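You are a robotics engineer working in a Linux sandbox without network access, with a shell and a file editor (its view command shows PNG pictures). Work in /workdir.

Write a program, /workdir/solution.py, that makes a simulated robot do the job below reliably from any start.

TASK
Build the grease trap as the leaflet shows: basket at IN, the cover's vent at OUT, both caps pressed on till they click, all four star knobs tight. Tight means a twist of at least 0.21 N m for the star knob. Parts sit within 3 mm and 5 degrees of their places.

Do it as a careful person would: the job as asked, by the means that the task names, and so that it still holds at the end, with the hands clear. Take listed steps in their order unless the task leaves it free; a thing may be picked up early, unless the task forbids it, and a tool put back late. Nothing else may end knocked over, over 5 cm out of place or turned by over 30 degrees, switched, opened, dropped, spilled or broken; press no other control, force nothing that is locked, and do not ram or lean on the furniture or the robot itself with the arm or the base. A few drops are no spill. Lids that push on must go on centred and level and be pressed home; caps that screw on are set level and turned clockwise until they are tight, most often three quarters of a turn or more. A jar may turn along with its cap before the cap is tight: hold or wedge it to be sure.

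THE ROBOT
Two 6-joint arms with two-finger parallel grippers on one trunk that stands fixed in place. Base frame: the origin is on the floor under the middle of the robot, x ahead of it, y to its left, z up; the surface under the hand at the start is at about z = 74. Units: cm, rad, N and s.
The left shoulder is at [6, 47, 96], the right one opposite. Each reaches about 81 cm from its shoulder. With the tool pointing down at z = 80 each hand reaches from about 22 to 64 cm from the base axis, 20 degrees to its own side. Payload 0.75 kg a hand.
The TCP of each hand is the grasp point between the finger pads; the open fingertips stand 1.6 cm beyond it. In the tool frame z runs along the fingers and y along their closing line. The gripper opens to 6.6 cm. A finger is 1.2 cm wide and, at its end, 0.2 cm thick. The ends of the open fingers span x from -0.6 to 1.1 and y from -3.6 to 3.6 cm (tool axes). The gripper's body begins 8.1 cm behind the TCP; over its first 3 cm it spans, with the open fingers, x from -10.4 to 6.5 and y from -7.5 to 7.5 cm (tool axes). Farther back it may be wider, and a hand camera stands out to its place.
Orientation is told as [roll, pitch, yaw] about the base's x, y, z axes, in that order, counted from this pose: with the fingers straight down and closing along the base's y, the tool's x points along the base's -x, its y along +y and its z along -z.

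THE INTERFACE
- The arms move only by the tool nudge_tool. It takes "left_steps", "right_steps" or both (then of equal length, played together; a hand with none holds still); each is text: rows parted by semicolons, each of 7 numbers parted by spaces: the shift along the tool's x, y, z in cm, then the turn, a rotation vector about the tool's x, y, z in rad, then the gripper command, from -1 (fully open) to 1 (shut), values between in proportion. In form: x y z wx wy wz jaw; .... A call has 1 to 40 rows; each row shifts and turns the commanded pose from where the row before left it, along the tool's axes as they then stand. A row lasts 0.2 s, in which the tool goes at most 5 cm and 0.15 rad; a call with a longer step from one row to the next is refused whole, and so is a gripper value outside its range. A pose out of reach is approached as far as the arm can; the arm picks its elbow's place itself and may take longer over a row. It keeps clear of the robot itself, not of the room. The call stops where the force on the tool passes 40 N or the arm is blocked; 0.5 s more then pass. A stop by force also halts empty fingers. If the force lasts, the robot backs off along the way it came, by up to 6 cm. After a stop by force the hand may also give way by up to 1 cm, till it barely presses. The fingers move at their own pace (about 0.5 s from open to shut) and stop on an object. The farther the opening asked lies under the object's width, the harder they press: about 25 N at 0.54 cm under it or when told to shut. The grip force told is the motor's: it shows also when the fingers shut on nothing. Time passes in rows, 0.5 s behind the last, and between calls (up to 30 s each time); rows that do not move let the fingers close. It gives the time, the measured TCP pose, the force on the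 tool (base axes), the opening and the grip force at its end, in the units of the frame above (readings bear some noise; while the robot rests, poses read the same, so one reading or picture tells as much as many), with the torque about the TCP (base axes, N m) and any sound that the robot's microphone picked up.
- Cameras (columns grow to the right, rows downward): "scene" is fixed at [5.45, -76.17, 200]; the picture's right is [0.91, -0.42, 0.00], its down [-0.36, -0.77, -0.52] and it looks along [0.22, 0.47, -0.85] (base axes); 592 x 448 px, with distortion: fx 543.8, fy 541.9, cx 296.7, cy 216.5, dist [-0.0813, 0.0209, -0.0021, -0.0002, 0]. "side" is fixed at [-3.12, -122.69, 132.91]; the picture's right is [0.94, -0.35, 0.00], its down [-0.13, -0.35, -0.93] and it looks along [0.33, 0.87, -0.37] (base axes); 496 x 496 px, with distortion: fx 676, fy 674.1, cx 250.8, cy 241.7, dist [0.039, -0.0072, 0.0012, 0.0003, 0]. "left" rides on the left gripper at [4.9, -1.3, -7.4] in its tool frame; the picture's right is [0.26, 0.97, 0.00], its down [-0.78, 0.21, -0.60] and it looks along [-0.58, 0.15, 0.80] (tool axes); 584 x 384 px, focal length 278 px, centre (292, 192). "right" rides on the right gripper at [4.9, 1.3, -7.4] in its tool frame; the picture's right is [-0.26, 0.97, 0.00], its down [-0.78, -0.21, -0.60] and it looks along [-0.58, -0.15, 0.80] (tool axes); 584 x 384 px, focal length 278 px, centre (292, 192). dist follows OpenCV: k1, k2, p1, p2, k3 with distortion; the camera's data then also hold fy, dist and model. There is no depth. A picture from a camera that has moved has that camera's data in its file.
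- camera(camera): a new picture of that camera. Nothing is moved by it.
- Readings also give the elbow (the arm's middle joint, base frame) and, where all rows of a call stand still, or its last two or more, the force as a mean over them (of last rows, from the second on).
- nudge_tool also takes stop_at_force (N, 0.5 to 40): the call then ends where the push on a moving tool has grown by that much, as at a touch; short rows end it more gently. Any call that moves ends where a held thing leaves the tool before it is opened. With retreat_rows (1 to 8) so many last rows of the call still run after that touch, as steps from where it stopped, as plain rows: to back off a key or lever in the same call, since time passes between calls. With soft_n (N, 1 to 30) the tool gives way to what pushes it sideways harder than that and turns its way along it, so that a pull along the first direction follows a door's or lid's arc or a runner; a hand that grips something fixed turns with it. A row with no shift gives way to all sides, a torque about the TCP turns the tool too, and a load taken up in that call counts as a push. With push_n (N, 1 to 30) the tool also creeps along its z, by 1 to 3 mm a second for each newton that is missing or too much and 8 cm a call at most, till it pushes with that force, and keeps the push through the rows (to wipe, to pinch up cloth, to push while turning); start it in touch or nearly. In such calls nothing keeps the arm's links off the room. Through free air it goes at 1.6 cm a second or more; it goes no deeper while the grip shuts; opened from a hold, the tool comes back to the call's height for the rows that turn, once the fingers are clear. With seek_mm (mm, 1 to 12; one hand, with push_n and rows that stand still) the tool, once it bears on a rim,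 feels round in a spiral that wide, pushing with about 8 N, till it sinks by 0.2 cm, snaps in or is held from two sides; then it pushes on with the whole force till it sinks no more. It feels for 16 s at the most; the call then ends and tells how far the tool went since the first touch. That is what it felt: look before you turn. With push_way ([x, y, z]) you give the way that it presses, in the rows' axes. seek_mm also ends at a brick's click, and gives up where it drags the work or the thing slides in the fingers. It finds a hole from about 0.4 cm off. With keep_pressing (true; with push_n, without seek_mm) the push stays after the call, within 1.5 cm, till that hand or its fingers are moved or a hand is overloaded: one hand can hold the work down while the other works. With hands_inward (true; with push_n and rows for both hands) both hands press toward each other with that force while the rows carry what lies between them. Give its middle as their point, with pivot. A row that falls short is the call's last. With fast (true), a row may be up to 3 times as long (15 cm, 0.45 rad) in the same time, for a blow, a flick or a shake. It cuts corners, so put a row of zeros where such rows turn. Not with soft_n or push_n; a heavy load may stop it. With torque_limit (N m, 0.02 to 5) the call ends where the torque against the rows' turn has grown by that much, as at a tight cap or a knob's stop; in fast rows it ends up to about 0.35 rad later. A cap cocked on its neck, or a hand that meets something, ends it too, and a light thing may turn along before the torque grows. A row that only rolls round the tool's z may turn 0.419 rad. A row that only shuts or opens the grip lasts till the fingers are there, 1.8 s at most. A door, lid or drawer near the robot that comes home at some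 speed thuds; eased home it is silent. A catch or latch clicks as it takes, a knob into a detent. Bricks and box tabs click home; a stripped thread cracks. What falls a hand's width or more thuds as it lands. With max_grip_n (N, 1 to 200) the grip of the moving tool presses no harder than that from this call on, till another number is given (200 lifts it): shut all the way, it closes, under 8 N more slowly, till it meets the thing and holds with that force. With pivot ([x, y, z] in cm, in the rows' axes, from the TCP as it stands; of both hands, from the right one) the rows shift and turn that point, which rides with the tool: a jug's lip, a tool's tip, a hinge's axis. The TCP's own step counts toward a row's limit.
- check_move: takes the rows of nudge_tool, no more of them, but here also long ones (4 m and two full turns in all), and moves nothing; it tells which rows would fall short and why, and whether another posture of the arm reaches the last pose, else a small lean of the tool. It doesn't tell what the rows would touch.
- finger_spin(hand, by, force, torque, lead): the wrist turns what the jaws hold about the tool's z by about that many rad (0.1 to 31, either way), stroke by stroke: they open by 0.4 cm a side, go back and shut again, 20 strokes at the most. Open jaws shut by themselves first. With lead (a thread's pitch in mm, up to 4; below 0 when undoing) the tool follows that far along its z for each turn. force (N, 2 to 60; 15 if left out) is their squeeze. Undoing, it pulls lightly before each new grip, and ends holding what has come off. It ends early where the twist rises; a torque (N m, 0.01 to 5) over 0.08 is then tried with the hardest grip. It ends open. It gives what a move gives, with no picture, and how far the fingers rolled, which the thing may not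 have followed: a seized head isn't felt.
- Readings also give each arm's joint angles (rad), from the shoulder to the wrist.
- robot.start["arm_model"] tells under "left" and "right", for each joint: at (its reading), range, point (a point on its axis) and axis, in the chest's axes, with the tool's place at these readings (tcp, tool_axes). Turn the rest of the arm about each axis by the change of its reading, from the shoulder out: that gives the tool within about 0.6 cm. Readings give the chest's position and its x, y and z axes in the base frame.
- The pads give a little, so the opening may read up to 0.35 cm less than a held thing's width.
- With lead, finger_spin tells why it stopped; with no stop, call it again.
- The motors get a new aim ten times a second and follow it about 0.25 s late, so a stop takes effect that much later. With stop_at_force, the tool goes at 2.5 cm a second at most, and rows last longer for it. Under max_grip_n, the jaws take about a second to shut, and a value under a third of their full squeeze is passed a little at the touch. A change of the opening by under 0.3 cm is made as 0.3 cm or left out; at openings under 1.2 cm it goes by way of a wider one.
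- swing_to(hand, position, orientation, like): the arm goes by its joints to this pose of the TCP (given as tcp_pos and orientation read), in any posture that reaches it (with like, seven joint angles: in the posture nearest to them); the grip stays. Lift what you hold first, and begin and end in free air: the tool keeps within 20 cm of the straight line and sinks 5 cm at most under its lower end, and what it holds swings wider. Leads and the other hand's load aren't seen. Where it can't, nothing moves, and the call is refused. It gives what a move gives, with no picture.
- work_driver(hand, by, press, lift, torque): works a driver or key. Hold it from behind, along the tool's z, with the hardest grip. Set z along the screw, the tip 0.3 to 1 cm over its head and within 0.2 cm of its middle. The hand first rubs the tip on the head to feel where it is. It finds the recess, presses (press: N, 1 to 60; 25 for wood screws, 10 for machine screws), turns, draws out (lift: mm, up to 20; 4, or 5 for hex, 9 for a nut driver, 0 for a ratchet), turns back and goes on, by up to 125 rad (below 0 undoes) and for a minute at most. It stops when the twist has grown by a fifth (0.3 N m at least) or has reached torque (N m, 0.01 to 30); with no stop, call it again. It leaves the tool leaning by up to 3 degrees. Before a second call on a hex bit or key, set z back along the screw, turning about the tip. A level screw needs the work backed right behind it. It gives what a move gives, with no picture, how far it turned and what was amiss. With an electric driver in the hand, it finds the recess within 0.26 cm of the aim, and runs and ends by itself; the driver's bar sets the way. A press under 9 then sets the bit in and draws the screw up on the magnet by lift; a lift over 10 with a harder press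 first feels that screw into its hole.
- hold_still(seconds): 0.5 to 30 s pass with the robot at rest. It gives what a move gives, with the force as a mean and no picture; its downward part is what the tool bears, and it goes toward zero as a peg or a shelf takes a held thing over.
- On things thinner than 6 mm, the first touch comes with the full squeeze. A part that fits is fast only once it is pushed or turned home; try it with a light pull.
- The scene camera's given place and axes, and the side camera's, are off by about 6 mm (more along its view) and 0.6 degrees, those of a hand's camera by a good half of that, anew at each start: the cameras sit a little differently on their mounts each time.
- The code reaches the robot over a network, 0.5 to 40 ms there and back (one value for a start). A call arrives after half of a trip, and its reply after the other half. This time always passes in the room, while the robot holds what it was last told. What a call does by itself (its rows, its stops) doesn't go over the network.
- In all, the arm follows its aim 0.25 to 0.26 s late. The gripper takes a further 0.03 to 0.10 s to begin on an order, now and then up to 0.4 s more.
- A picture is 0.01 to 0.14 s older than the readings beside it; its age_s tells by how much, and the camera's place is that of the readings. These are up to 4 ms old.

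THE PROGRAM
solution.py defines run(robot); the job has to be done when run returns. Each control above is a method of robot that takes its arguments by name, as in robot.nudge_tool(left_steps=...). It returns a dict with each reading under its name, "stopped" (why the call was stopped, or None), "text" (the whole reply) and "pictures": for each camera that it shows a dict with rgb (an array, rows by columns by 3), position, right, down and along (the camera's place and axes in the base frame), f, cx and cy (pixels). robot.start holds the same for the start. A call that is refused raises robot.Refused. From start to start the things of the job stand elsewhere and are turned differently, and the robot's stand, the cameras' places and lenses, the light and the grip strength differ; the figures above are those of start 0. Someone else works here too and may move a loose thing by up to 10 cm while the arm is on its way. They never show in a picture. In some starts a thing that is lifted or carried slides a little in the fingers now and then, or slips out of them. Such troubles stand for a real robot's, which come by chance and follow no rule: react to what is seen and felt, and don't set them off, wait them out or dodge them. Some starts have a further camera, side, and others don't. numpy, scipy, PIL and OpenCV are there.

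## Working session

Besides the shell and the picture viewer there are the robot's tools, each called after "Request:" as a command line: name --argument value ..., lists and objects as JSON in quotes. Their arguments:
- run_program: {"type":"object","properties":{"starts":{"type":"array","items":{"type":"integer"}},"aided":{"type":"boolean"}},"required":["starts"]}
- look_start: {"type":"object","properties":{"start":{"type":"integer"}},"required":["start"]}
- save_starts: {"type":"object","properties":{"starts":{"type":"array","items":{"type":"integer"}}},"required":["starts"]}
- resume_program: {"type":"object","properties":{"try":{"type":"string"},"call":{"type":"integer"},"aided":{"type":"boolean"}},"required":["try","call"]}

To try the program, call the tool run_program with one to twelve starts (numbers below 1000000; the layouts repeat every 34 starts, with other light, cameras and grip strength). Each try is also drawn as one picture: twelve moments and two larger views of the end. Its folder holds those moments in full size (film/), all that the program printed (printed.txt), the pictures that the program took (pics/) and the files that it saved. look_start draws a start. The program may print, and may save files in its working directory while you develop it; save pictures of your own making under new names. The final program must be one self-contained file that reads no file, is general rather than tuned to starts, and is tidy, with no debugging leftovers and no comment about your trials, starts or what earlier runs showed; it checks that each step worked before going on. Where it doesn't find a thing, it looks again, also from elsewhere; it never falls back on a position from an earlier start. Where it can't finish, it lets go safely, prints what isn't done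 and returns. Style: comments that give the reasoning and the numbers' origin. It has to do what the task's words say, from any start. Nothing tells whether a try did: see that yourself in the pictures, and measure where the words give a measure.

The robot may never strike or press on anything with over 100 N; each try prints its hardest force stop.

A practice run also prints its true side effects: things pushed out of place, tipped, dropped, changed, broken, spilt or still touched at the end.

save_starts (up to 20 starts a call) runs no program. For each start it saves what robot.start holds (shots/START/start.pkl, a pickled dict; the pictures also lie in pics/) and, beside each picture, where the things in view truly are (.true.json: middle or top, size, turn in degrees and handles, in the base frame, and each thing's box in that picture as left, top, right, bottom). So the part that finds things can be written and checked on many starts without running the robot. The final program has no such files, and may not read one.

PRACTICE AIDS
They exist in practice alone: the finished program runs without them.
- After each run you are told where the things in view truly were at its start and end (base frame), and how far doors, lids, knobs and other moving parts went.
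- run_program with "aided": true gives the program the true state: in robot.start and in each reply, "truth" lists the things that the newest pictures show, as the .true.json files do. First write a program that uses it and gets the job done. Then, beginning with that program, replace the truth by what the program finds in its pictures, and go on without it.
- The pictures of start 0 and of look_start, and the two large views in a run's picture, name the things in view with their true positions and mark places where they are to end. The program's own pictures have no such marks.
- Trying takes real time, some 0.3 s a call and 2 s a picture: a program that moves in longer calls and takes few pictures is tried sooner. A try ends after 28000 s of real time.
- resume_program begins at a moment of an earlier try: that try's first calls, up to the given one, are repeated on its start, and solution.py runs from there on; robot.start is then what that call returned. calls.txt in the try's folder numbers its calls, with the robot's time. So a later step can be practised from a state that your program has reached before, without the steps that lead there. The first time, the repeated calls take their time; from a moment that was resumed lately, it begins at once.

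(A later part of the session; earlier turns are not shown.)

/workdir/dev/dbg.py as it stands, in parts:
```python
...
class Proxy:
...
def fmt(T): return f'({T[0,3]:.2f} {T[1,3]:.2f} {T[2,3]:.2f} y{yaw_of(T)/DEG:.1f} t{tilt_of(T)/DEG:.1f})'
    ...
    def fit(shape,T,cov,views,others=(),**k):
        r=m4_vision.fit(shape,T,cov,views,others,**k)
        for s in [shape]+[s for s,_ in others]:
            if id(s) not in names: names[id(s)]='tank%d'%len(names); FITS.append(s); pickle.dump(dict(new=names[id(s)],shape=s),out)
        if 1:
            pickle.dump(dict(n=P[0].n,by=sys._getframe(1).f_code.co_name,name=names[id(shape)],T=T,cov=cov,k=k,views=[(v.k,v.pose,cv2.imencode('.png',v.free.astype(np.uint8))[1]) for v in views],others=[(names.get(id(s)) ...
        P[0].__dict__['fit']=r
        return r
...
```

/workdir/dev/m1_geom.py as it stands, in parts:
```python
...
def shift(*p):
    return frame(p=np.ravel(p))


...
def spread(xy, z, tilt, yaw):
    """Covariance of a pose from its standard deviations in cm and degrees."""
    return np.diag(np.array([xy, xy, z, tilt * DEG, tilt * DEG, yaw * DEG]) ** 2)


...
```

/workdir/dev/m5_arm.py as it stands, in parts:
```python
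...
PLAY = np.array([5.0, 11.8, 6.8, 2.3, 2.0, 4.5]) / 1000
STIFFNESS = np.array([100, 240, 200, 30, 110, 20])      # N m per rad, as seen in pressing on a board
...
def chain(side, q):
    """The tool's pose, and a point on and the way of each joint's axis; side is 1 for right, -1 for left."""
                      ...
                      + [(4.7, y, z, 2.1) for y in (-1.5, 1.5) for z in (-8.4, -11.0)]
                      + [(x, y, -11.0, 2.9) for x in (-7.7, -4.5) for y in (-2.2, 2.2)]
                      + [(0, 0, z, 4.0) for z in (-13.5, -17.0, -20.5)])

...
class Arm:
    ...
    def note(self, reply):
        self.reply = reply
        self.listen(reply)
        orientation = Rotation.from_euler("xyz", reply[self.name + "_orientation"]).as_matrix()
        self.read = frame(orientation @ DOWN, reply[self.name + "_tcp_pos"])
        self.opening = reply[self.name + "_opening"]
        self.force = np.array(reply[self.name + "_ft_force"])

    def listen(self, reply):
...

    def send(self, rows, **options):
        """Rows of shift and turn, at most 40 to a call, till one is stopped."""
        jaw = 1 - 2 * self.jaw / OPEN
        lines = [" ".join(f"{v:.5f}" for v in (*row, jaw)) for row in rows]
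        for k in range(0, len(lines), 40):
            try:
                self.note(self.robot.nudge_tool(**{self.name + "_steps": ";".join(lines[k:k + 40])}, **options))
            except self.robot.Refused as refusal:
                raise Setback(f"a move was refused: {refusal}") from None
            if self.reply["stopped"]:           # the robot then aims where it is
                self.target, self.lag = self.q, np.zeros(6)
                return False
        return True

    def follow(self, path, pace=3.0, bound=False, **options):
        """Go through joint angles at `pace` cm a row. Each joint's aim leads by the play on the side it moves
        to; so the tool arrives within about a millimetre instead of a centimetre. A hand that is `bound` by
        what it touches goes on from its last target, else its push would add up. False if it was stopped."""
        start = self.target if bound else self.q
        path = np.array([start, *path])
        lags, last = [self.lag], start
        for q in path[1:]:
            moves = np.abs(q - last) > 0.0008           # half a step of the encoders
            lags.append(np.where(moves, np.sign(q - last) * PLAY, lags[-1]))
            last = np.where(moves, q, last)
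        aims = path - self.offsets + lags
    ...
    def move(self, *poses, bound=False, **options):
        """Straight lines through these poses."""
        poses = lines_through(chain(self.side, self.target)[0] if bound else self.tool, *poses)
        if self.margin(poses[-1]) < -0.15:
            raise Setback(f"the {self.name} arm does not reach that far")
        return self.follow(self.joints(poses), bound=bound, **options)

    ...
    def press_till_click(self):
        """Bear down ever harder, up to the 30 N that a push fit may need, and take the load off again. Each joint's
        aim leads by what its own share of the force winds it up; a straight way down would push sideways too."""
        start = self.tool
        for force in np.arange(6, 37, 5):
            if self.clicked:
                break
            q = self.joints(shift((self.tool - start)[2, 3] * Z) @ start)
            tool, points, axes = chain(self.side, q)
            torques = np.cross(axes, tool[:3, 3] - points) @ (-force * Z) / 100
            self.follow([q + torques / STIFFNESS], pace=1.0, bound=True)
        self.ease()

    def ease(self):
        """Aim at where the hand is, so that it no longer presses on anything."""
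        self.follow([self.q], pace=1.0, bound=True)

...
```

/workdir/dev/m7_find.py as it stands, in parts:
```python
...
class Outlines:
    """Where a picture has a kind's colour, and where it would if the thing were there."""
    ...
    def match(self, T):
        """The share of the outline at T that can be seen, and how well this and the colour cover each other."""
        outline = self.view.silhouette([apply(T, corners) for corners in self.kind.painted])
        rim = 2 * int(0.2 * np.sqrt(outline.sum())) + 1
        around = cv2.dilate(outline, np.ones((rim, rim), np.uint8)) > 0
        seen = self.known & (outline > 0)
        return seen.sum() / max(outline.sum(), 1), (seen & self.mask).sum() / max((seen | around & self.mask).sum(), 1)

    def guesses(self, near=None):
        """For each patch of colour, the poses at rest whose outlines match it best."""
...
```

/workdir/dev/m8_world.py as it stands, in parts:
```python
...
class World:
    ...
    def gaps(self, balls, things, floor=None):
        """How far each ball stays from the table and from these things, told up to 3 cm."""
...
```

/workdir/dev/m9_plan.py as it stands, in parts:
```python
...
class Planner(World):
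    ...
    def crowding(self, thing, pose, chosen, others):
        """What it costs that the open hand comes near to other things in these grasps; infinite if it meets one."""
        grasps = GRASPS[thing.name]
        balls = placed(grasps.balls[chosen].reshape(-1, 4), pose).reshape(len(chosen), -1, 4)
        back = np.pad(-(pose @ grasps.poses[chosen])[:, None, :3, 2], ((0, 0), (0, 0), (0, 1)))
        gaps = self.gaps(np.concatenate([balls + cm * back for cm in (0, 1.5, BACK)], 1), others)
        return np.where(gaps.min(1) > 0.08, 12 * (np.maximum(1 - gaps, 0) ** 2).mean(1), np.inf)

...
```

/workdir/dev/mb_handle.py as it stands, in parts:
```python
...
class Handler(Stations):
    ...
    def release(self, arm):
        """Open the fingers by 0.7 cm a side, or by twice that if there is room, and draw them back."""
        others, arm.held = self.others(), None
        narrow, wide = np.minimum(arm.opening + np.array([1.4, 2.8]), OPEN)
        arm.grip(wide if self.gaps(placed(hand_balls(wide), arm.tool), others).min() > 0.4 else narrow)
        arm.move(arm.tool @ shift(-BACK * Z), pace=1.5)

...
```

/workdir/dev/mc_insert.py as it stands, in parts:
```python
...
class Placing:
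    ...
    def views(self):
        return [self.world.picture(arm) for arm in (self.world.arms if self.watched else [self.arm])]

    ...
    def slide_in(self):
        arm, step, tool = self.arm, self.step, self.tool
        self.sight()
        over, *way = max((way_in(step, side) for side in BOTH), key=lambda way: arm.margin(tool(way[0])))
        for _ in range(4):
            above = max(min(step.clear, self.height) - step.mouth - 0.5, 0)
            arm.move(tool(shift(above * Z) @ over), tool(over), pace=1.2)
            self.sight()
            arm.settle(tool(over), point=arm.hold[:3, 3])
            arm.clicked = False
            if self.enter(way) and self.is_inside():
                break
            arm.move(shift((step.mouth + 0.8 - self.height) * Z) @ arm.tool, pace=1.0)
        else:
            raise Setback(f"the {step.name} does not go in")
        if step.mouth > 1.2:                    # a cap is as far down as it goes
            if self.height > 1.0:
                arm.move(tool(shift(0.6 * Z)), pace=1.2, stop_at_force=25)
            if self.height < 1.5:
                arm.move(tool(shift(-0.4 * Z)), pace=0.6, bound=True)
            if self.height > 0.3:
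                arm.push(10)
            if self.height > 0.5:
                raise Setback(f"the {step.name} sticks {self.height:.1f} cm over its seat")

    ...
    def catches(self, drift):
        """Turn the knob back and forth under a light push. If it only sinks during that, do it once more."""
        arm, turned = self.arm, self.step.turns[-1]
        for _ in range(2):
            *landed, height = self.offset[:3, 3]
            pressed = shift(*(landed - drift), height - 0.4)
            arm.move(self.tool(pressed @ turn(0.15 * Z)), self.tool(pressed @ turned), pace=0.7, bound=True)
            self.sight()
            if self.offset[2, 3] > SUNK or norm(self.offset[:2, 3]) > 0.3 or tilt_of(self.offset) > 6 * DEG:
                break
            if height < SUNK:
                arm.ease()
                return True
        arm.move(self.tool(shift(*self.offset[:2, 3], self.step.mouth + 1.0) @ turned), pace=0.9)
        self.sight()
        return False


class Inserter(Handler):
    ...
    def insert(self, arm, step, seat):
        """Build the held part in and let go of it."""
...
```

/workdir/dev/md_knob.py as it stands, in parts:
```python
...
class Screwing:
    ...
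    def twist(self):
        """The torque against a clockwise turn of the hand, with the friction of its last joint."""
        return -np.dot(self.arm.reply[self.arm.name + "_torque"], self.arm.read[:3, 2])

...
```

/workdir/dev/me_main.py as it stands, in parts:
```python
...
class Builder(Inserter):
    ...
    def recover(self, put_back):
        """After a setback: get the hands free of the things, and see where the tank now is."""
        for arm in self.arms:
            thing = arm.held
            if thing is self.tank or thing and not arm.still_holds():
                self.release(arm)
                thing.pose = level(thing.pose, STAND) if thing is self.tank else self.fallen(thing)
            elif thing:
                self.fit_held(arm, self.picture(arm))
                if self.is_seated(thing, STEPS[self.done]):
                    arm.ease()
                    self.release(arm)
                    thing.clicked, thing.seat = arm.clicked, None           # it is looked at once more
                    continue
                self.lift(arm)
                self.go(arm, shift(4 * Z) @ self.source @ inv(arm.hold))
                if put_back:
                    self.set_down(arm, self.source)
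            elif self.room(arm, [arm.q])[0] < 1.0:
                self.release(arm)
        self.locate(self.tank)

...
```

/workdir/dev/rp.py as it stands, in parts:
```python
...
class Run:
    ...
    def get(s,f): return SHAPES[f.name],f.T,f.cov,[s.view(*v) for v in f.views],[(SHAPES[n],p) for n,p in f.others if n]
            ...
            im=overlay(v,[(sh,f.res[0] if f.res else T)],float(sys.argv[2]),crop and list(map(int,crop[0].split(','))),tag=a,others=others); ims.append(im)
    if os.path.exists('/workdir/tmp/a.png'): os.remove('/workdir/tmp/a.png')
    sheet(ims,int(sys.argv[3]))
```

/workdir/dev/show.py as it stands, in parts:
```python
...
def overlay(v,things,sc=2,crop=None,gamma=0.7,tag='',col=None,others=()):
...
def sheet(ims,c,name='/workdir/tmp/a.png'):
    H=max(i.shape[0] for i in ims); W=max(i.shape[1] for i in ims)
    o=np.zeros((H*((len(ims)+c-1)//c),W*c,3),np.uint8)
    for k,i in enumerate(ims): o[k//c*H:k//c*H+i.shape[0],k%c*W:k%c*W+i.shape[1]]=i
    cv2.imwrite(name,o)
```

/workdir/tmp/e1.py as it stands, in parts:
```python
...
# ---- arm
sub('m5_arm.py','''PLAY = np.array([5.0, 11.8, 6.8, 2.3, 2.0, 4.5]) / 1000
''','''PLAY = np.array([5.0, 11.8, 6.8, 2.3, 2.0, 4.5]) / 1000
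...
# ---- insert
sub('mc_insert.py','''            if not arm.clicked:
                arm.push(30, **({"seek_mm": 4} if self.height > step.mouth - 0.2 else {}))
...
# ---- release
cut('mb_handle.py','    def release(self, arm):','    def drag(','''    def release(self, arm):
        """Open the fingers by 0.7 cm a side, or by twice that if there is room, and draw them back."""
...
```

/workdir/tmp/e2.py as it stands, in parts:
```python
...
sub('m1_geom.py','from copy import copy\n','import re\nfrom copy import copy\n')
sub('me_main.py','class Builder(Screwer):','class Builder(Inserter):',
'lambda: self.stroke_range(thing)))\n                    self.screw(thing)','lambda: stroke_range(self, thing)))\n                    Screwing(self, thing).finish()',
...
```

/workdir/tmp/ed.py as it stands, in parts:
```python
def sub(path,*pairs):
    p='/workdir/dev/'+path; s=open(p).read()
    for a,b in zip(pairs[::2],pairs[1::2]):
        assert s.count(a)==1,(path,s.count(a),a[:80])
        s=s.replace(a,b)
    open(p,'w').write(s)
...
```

```bash
cd /workdir; export OMP_NUM_THREADS=1; python - <<'EOF'
import sys; sys.path.insert(0,'/workdir/tmp')
from ed import *
sub('m5_arm.py','''        self.force = np.array(reply[self.name + "_ft_force"])
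''','''        self.force, self.torque = (np.array(reply[self.name + key]) for key in ("_ft_force", "_torque"))
''',
'''            if self.reply["stopped"]:           # the robot then aims where it is
                self.target, self.lag = self.q, np.zeros(6)
                return False
        return True
''','''            if self.reply["stopped"]:
                self.take_stock()
                return False
        return True

    def wind_up(self, force, torque=(0, 0, 0)):
        """How far each joint's aim has to lead for the tool to exert this."""
        tool, points, axes = chain(self.side, self.q)
        return (np.cross(axes, tool[:3, 3] - points) @ force / 100 + axes @ torque) / STIFFNESS

    def take_stock(self):
        """Once the robot has shifted its aim by itself, only the motors' torques tell where that lies."""
        lead = self.wind_up(-self.force, -self.torque)
        self.lag = np.clip(lead, -PLAY, PLAY)
        self.target = self.q + (lead - self.lag) * [1, 1, 1, 0, 1, 0]       # the rolls' torques are mostly noise
''',
'''**options)
        self.target, self.lag = self.q, np.zeros(6)
''','''**options)
        self.take_stock()
''',
'''            tool, points, axes = chain(self.side, q)
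            torques = np.cross(axes, tool[:3, 3] - points) @ (-force * Z) / 100
            self.follow([q + torques / STIFFNESS], pace=1.0, bound=True)
''','''            self.follow([q + self.wind_up(-force * Z)], pace=1.0, bound=True)
''',
'''for y in (-2.2, 2.2)]
''','''for y in (-2.2, 2.2)] + [(-8, 0, -14, 3.3)]
''')
sub('md_knob.py','-np.dot(self.arm.reply[self.arm.name + "_torque"], self.arm.read[:3, 2])','-self.arm.torque @ self.arm.read[:3, 2]')
sub('mb_handle.py','''        """Open the fingers by 0.7 cm a side, or by twice that if there is room, and draw them back."""
''','''        """Open the fingers by 0.7 cm a side, or by twice that if there is room, and draw them back."""
        arm.ease()
''')
sub('mc_insert.py','''                arm.ease()
                return True''','''                return True''','''            arm.move(shift((step.mouth + 0.8 - self.height) * Z) @ arm.tool, pace=1.0)''','''            arm.move(shift((step.mouth + 0.8 - self.height) * Z) @ arm.tool, pace=1.0, bound=True)''',
'''self.step.mouth + 1.0) @ turned), pace=0.9)''','''self.step.mouth + 1.0) @ turned), pace=0.9, bound=True)''')
sub('me_main.py','''                    arm.ease()
''','')
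sub('m9_plan.py','''        return np.where(gaps.min(1) > 0.08, 12 * (np.maximum(1 - gaps, 0) ** 2).mean(1), np.inf)''',
'''        least = gaps.min(1)
        return np.where(least > 0.08, 12 * (np.maximum(1 - gaps, 0) ** 2).mean(1) + 2 * np.maximum(0.5 - least, 0), np.inf)''')
EOF
grep -E 'found|left out' runs/035_start108/out.txt | cut -c1-120; ls runs/035_start108/pics | wc -l; python - <<'EOF'
import sys; sys.path.insert(0,'dev')
from rp import *
R=Run('035_start108'); ims=[]
for f in R.fits:
    if f.name=='outlet tee': print(f.n,f.by,len(f.views),f.res and (fmt(f.res[0]),round(f.res[1],2)))
f=[f for f in R.fits if len(f.views)>=4][0]; sh,T,cov,views,others=R.get(f)
print([t for t in f.truth if 'tee' in t['name']])
for v in views[:4]: ims.append(overlay(v,[],1,None,tag=''))
sheet(ims,2)
EOF
```

```text
42  found full rack (54.26 -39.31 74.47 y-91.1 t0.6) E[-0.75 -0.51 -0.  ] Y-90 T0
42  found basket (58.78 -59.69 74.31 y107.1 t1.4) E[-1.06 -0.49  0.31] Y108 T0
55  found cover (63.08 28.08 75.37 y88.7 t0.5) E[ 0.2  -0.73  0.59] Y89 T0
55  found board (54.90 24.18 74.50 y90.8 t0.2) E[ 0.2  -0.52  0.  ] Y-88 T0
55  found rodding cap (39.82 20.18 75.41 y15.0 t1.1) E[ 0.12 -0.24  0.66] Y-137 T0
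55  found vent cap (41.11 12.97 75.48 y-0.0 t1.2) E[ 0.03 -0.33  0.68] Y19 T0
55  found star knob (46.51 44.31 74.53 y12.7 t2.9) E[ 0.48 -0.46  0.53] Y134 T0
55  found star knob (46.30 30.01 75.33 y34.9 t3.4) E[ 0.24 -0.41  0.53] Y-84 T0
55  found star knob (41.96 29.91 75.26 y37.9 t3.6) E[ 0.28 -0.34  0.46] Y-80 T0
55  found star knob (47.07 35.24 75.26 y61.6 t10.5) E[ 0.28 -0.35  0.44] Y-178 T0
    raise Setback(f"not found: {', '.join(missing)}")
m1_geom.Setback: not found: outlet tee
82
[{'name': 'outlet tee', 'centre': [45.4, -42.2, 77.6], 'size': [7.5, 5.2, 11.2], 'yaw': -122.0, 'tilt': 58, 'foot_top_z': [70.8, 84.5]}]
```

View /workdir/tmp/a.png

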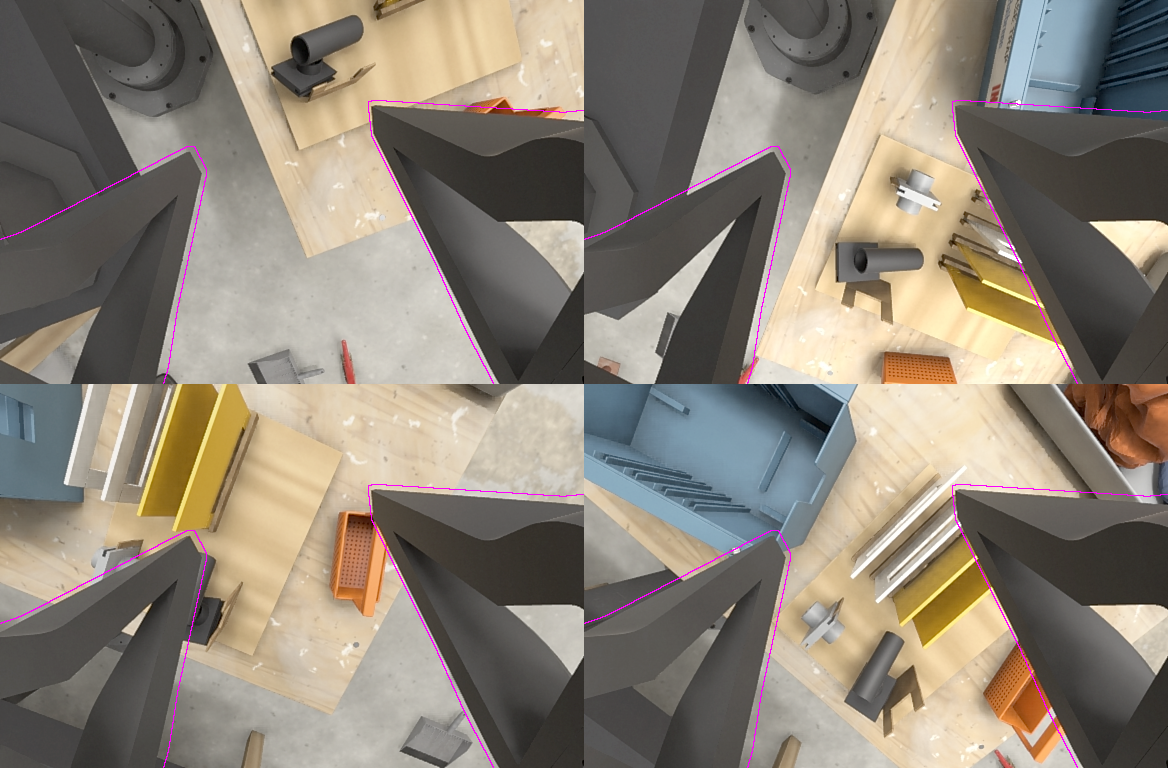

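```bash
cd /workdir; export OMP_NUM_THREADS=1; cat > tmp/t43.py <<'EOF'
import sys; sys.path.insert(0,'dev')
from rp import *
R=Run('035_start108'); ims=[]
f=[f for f in R.fits if f.name=='basket'][0]; sh,T,cov,views,others=R.get(f)
K=KINDS['outlet tee']
for v in views[:4]:
    o=Outlines(v,K,others); G=list(o.guesses()); print('guesses',len(G)); best=None
    for T in G:
        r=fit(K.shape,T,spread(0.3+0.05*K.shape.radius,0.4,7,7),[v],others,keep=2)
        print('  ',fmt(T),r and (fmt(r.pose),round(r.share,2),np.round(o.match(r.pose),2)))
        if r and (best is None or r.share>best.share): best=r
    v2=copy(v); v2.rgb=v.rgb.copy(); v2.rgb[o.mask]+=[0,90,0]; v2.rgb[~o.known]*=[1,0.6,0.6]; v2.rgb=v2.rgb.clip(0,255)
    ims.append(overlay(v2,[(K.shape,best.pose)] if best else [],1,None,tag=''))
sheet(ims,2)
EOF
python tmp/t43.py | head -40
```

```text
guesses 0
guesses 26
   (44.68 -16.40 78.90 y-134.1 t124.8) ('(45.62 -16.49 78.96 y-138.4 t124.6)', np.float64(0.08), array([0.2 , 0.56]))
   (46.44 -17.68 78.90 y-60.9 t124.8) ('(46.59 -17.45 78.83 y-58.0 t122.5)', np.float64(0.19), array([0.23, 0.67]))
   (45.07 -15.03 80.52 y105.0 t157.3) ('(45.17 -14.54 80.56 y113.7 t153.6)', np.float64(0.04), array([0.26, 0.59]))
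   (46.53 -17.61 78.90 y-89.1 t124.8) ('(47.41 -17.47 78.97 y-81.9 t121.2)', np.float64(0.06), array([0.18, 0.6 ]))
   (49.24 -14.02 79.08 y-60.0 t90.0) ('(48.71 -14.26 79.20 y-38.8 t87.8)', np.float64(0.06), array([0.27, 0.63]))
   (48.82 -15.12 77.04 y40.9 t90.0) ('(48.85 -15.09 77.09 y44.8 t88.7)', np.float64(0.07), array([0.29, 0.75]))
   (48.31 -14.10 75.90 y-174.7 t54.4) ('(49.21 -14.50 75.87 y-151.1 t56.0)', np.float64(0.11), array([0.17, 0.59]))
   (48.49 -17.99 80.52 y-15.0 t157.3) ('(49.29 -17.69 80.48 y-21.7 t159.1)', np.float64(0.22), array([0.12, 0.4 ]))
   (45.31 -13.44 75.90 y-99.7 t54.4) ('(45.10 -13.93 75.77 y-106.2 t52.1)', np.float64(0.14), array([0.37, 0.63]))
   (48.68 -14.93 75.90 y-140.3 t54.4) ('(49.24 -15.27 75.98 y-145.9 t51.9)', np.float64(0.06), array([0.18, 0.61]))
   (45.54 -16.63 78.90 y-75.9 t124.8) ('(45.49 -16.60 79.04 y-80.9 t125.2)', np.float64(0.19), array([0.3 , 0.67]))
   (49.25 -14.10 79.08 y120.0 t90.0) ('(49.54 -14.24 79.19 y95.8 t83.8)', np.float64(0.09), array([0.2 , 0.68]))
   (48.12 -14.44 75.90 y-125.3 t54.4) ('(49.19 -14.92 76.00 y-133.5 t51.5)', np.float64(0.11), array([0.18, 0.58]))
   (47.57 -17.87 77.00 y120.0 t90.0) ('(48.09 -17.66 77.18 y-179.7 t86.3)', np.float64(0.08), array([0.18, 0.62]))
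   (48.60 -14.78 77.04 y34.1 t90.0) ('(49.17 -14.52 77.26 y25.2 t84.6)', np.float64(0.28), array([0.17, 0.53]))
   (45.16 -16.37 79.20 y-90.0 t0.0) ('(46.06 -16.36 79.10 y-89.7 t5.5)', np.float64(0.07), array([0.16, 0.51]))
   (49.06 -15.49 75.98 y-117.3 t58.0) ('(49.85 -16.08 75.90 y-127.4 t53.5)', np.float64(0.07), array([0.16, 0.55]))
   (48.41 -13.07 79.08 y-45.0 t90.0) ('(48.96 -13.28 79.10 y-37.3 t88.8)', np.float64(0.09), array([0.19, 0.66]))
   (44.58 -16.35 79.20 y180.0 t0.0) ('(45.72 -16.36 79.48 y-173.9 t9.3)', np.float64(0.1), array([0.14, 0.48]))
   (48.62 -16.99 77.04 y-124.1 t90.0) ('(48.92 -16.70 77.01 y-125.8 t94.4)', np.float64(0.02), array([0.2, 0.7]))
   (44.68 -13.68 75.98 y-107.7 t58.0) ('(44.82 -13.77 76.00 y-113.4 t63.4)', np.float64(0.05), array([0.21, 0.77]))
   (48.73 -15.99 75.98 y-132.3 t58.0) ('(49.70 -16.45 75.87 y-136.2 t57.8)', np.float64(0.04), array([0.15, 0.56]))
   (44.57 -12.83 77.00 y-60.0 t90.0) ('(45.50 -12.76 77.10 y-144.6 t88.7)', np.float64(0.1), array([0.15, 0.61]))
   (47.82 -13.21 75.98 y177.3 t58.0) ('(48.66 -13.09 76.04 y-175.0 t51.4)', np.float64(0.06), array([0.11, 0.37]))
   (48.15 -12.95 79.08 y135.0 t90.0) ('(48.72 -12.97 78.88 y105.9 t83.4)', np.float64(0.07), array([0.21, 0.66]))
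   (48.73 -14.74 77.04 y49.1 t90.0) ('(48.99 -14.65 77.08 y44.1 t88.2)', np.float64(0.05), array([0.24, 0.74]))
guesses 26
   (48.63 -20.10 78.90 y-45.9 t124.8) ('(48.69 -20.25 78.77 y-47.6 t121.8)', np.float64(0.04), array([0.58, 0.74]))
   (47.62 -17.32 80.52 y105.0 t157.3) ('(47.62 -17.16 80.54 y105.2 t160.3)', np.float64(0.08), array([0.51, 0.75]))
   (47.12 -16.38 75.90 y-35.3 t54.4) ('(46.84 -15.92 76.11 y-31.5 t48.6)', np.float64(0.04), array([0.52, 0.67]))
   (46.92 -15.32 79.08 y30.0 t90.0) ('(47.48 -15.32 78.97 y11.3 t93.4)', np.float64(0.05), array([0.38, 0.69]))
   (47.35 -14.92 79.08 y15.0 t90.0) ('(46.51 -15.43 79.05 y19.9 t83.8)', np.float64(0.08), array([0.75, 0.44]))
   (48.75 -20.18 78.90 y-89.1 t124.8) ('(48.66 -20.29 78.89 y-82.5 t123.1)', np.float64(0.04), array([0.49, 0.75]))
   (48.54 -20.50 78.90 y-104.1 t124.8) ('(48.81 -20.53 78.87 y-99.8 t124.2)', np.float64(0.04), array([0.41, 0.72]))
   (48.53 -14.21 77.04 y25.9 t90.0) ('(49.44 -14.10 76.95 y22.1 t91.3)', np.float64(0.07), array([0.28, 0.64]))
   (49.66 -20.57 79.20 y-45.0 t0.0) ('(49.93 -20.92 79.02 y-49.5 t4.7)', np.float64(0.05), array([0.34, 0.72]))
   (48.06 -17.95 77.00 y105.0 t90.0) ('(48.30 -17.86 76.98 y36.1 t87.8)', np.float64(0.07), array([0.45, 0.7 ]))
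   (47.23 -15.80 79.08 y-150.0 t90.0) ('(47.23 -15.44 79.20 y-148.2 t90.2)', np.float64(0.05), array([0.33, 0.64]))Exception ignored on flushing sys.stdout:
BrokenPipeError: [Errno 32] Broken pipe
```

View /workdir/tmp/a.png

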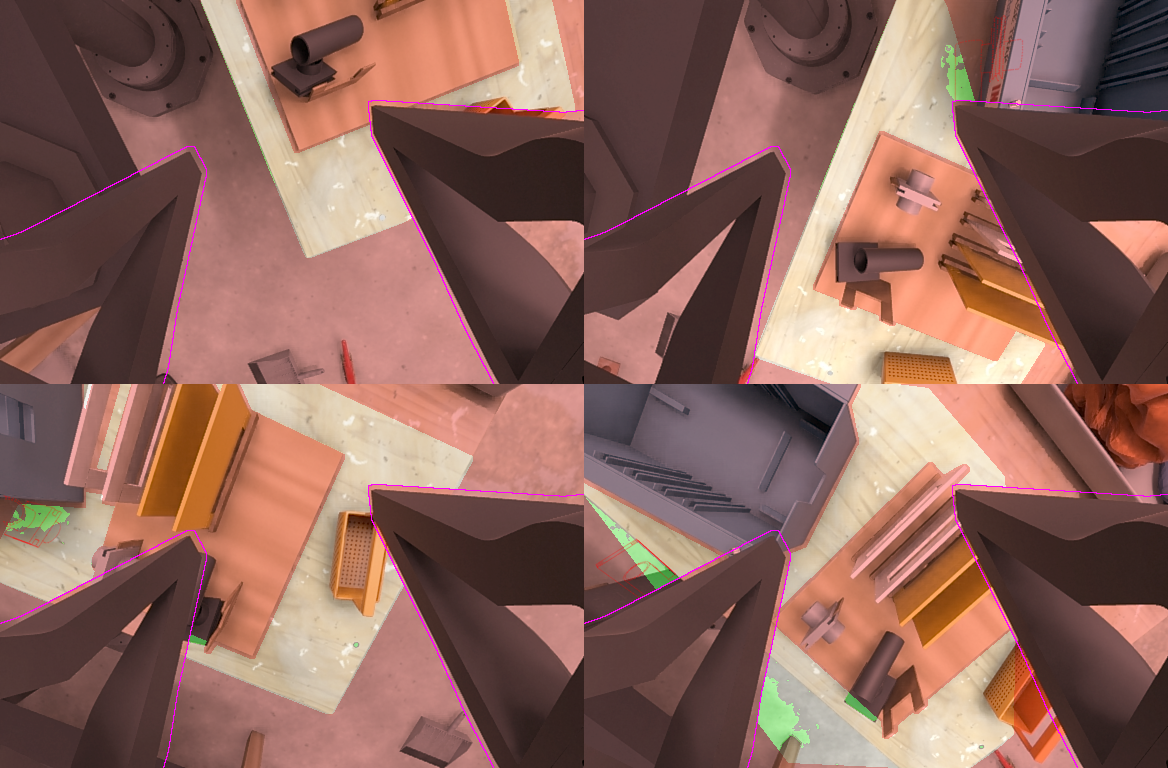

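```bash
cd /workdir; wc dev/*.py dev/head.txt; ls runs | tail -20; cat dev/head.txt; cat dev/m1_geom.py dev/m2_shape.py
```

```text
    96    308   4822 dev/base.py
    90    344   4890 dev/dbg.py
    74    264   5283 dev/drv.py
    20     64    970 dev/lab.py
    99    322   2355 dev/m1_geom.py
   123    837   6592 dev/m2_shape.py
   117    938   6190 dev/m3_parts.py
   209   1482  11556 dev/m4_vision.py
   295   2117  15485 dev/m5_arm.py
    86    554   4684 dev/m6_calib.py
   174   1450  10905 dev/m7_find.py
   288   1758  14973 dev/m8_world.py
   211   1686  13189 dev/m9_plan.py
   140    929   8009 dev/ma_station.py
   123    737   6506 dev/mb_handle.py
   337   2261  17881 dev/mc_insert.py
   135    944   7358 dev/md_knob.py
   106    423   4676 dev/me_main.py
    26     75   1338 dev/offline.py
    42    165   2468 dev/parfit.py
   159    388   9839 dev/parts0.py
    16     61    634 dev/replay.py
    35    169   2172 dev/rp.py
    24     65   1389 dev/show.py
     6     69    377 dev/head.txt
  3031  18410 164541 total
031_start1
031_start14
031_start16
032_start0
032_start1
032_start14
032_start16
033_start0
034_start0
034_start1
034_start16
035_start104
035_start105
035_start106
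035_start107
035_start108
035_start109
035_start110
035_start111
036_start2
"""Build the grease trap as its leaflet shows.

The arms first calibrate themselves on the tank and find the kit by laying measured shapes on their cameras'
pictures. For each step of the leaflet the tank is drawn to where the arms reach it, one hand brings the part
while the other one's camera watches, and the result is checked by sight, sound or twist before going on.
"""
import re
from copy import copy
from itertools import chain as concat, product
from types import SimpleNamespace

import cv2
import numpy as np
from scipy.linalg import block_diag
from scipy.ndimage import binary_fill_holes
from scipy.spatial import ConvexHull
from scipy.spatial.transform import Rotation


class Setback(Exception):
    """A step went wrong in a way that another try may mend."""


# ======================================================================================
# Rigid motions. A pose is a 4 x 4 matrix; lengths are in cm.
# ======================================================================================
X, Y, Z = np.eye(3)
DEG = np.pi / 180


def rot(vector):
    return cv2.Rodrigues(np.asarray(vector, float))[0]


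def rotvec(R):
    return Rotation.from_matrix(R[:3, :3]).as_rotvec()


def frame(R=np.eye(3), p=(0, 0, 0)):
    T = np.eye(4)
    T[:3, :3], T[:3, 3] = R, p
    return T


def shift(*p):
    return frame(p=np.ravel(p))


def turn(vector, about=(0, 0, 0)):
    R = rot(vector)
    return frame(R, about - R @ about)


def inv(T):
    return frame(T[:3, :3].T, -T[:3, :3].T @ T[:3, 3])


def apply(T, points):
    return np.asarray(points) @ T[:3, :3].T + T[:3, 3]


def unit(v):
    return v / (np.linalg.norm(v, axis=-1, keepdims=True) + 1e-12)


def norm(v):
    return float(np.linalg.norm(v))


def wrap(angle, period=2 * np.pi):
    return (angle + period / 2) % period - period / 2


def flat(x, y, z, yaw):
    """The pose of a thing that stands level."""
    return frame(rot(Z * yaw), (x, y, z))


def yaw_of(T):
    return np.arctan2(T[1, 0], T[0, 0])


def tilt_of(T):
    return np.arccos(np.clip(T[2, 2], -1, 1))


def moved(T, step):
    """T shifted by step[:3] and turned by step[3:] about its own origin, in the outer axes."""
    return frame(rot(step[3:]) @ T[:3, :3], T[:3, 3] + step[:3])


def step_to(A, B):
    """The step with moved(A, step) == B."""
    return np.r_[B[:3, 3] - A[:3, 3], rotvec(B[:3, :3] @ A[:3, :3].T)]


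def spread(xy, z, tilt, yaw):
    """Covariance of a pose from its standard deviations in cm and degrees."""
    return np.diag(np.array([xy, xy, z, tilt * DEG, tilt * DEG, yaw * DEG]) ** 2)


def in_axes(cov, R):
    """A pose covariance told along the columns of R, in the outer axes."""
    B = np.kron(np.eye(2), R[:3, :3])
    return B @ cov @ B.T
from m1_geom import *
# ======================================================================================
# Shapes: unions of convex solids, with the edges that a camera can see on them.
# ======================================================================================


class Solid:
    """The convex body between two outlines whose corners answer each other."""

    def __init__(self, a, b, drawn=True):
        a, b = self.ends = np.array(a, float), np.array(b, float)
        self.corners = np.vstack([a, b])
        planes = ConvexHull(self.corners).equations
        self.planes = planes[np.unique(planes.round(5) + 0.0, axis=0, return_index=True)[1]]
        self.lines = [*zip(a, b), *zip(a, np.roll(a, -1, 0)), *zip(b, np.roll(b, -1, 0))] if drawn else []
        self.rings, self.barrel = [], None

    def at(self, T):
        """A copy at another pose, which has to leave the axes of its rings as they are."""
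        solid = Solid(*apply(T, self.ends))
        solid.lines = [apply(T, line) for line in self.lines]
        solid.rings = [(apply(T, middle), *rest) for middle, *rest in self.rings]
        solid.barrel = self.barrel and (*apply(T, self.barrel[:2]), self.barrel[2])
        return solid


def prism(outline, axis, lo, hi, drawn=True):
    """An outline drawn out along x, y or z (0, 1, 2) and told in the other axes: (y, z), (z, x) or (x, y)."""
    order = np.argsort([(axis + 1) % 3, (axis + 2) % 3, axis])
    return Solid(*(np.c_[outline, np.full(len(outline), h)][:, order] for h in (lo, hi)), drawn)


def box(x0, x1, y0, y1, z0, z1, drawn=True):
    return prism([(x0, y0), (x1, y0), (x1, y1), (x0, y1)], 2, z0, z1, drawn)


def pipe(middle, axis, lo, hi, radius, bore=None):
    """A round solid. It shows its end circles and, as the view has it, two lines of outline."""
    angles = np.arange(12) * np.pi / 6
    solid = prism(middle + radius * np.c_[np.cos(angles), np.sin(angles)], axis, lo, hi, drawn=False)
    ends = [end.mean(0) for end in solid.ends]
    solid.rings = [(end, axis, r) for end in ends for r in (radius, bore) if r]
    solid.barrel = (*ends, radius)
    return solid


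class Shape:
    """Solids, and flat marks on them (lines and rings), sampled every `pitch` cm along their edges."""

    def __init__(self, solids, pitch, lines=(), rings=()):
        self.solids, self.pitch, self.lines, self.rings = solids, pitch, lines, rings
        self.planes = np.vstack([s.planes for s in solids]).astype(np.float32)
        self.first = np.cumsum([0] + [len(s.planes) for s in solids[:-1]])
        self.corners = np.vstack([s.corners for s in solids])
        self.middle = (self.corners.min(0) + self.corners.max(0)) / 2
        self.half = np.ptp(self.corners, axis=0) / 2
        self.radius = np.linalg.norm(self.corners - self.middle, axis=1).max()
        self.barrels = [s.barrel for s in solids if s.barrel]
        edges = [line for s in solids for line in s.lines]
        lines = edges + list(lines)
        counts = [max(1, round(norm(np.subtract(b, a)) / pitch)) for a, b in lines]
        points, tangents = [], []
        for (a, b), n in zip(lines, counts):
            along = np.subtract(b, a)
            points.append(a + np.outer((np.arange(n) + 0.5) / n, along))
            tangents.append(np.tile(unit(along), (n, 1)))
        for middle, axis, radius in [ring for s in solids for ring in s.rings] + list(rings):
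            u, v = np.eye(3)[[(axis + 1) % 3, (axis + 2) % 3]]
            angles = np.linspace(0, 2 * np.pi, 32 if radius > 0.6 else 10, endpoint=False)[:, None]
            points.append(middle + radius * (np.cos(angles) * u + np.sin(angles) * v))
            tangents.append(np.cos(angles) * v - np.sin(angles) * u)
        points, tangents = np.vstack(points), np.vstack(tangents)
        creases = self.find_creases(points, tangents, sum(counts[:len(edges)]))
        self.points, self.tangents = points[creases], tangents[creases]

    def find_creases(self, points, tangents, count):
        """Where solids join flush or overlap, their edges are none of the whole shape."""
        u = unit(np.cross(tangents, [0.31, 0.57, 0.76]))
        v = np.cross(tangents, u)
        inside = sum((self.depth(points + 0.02 * (np.cos(a) * u + np.sin(a) * v)) > 0).astype(int)
                     for a in np.arange(24) * np.pi / 12 + 0.05)
        keep = (inside != 12) & (inside < 23)
        keep[count:] = inside[count:] < 23
        return keep

    def heights(self, points):
        return points.astype(np.float32) @ self.planes[:, :3].T + self.planes[:, 3]

    def depth(self, points):
        """How deep points lie in the shape; outside, minus (at most) their distance from it."""
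        return -np.concatenate([np.maximum.reduceat(self.heights(part), self.first, axis=1).min(1)
                                for part in np.array_split(points, len(points) // 2000 + 1)])

    def entry(self, eye, points, grow=0.0):
        """For the rays from eye (0) through points (1): where each first meets the shape, else inf."""
        start = self.heights(eye[None]) - np.float32(grow)
        slope = (points - eye).astype(np.float32) @ self.planes[:, :3].T
        slope[slope == 0] = 1e-9
        at = -start / slope
        enter = np.maximum.reduceat(np.where(slope < 0, at, 0), self.first, axis=1)
        leave = np.minimum.reduceat(np.where(slope > 0, at, np.inf), self.first, axis=1)
        return np.where(enter < leave, enter, np.inf).min(1)

    def edges(self, eye):
        """All edge samples and their tangents for a camera at eye, hidden ones included."""
        points, tangents = [self.points], [self.tangents]
        for a, b, radius in self.barrels:
            along = unit(b - a)
            out = eye - a - along * ((eye - a) @ along)
            cos = min(radius / (norm(out) + 1e-9), 1.0)
            n = max(2, round(norm(b - a) / self.pitch + 0.01))
            for sign in (-1, 1):
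                side = radius * (cos * unit(out) + sign * np.sqrt(1 - cos * cos) * np.cross(along, unit(out)))
                points.append(a + side + np.outer((np.arange(n) + 0.5) / n, b - a))
                tangents.append(np.tile(along, (n, 1)))
        return np.vstack(points), np.vstack(tangents)


def joined(parts, pitch):
    """One shape out of several, each given as (shape, pose)."""
    return Shape([solid.at(T) for shape, T in parts for solid in shape.solids], pitch,
                 [apply(T, line) for shape, T in parts for line in shape.lines],
                 [(apply(T, middle), *rest) for shape, T in parts for middle, *rest in shape.rings])
```

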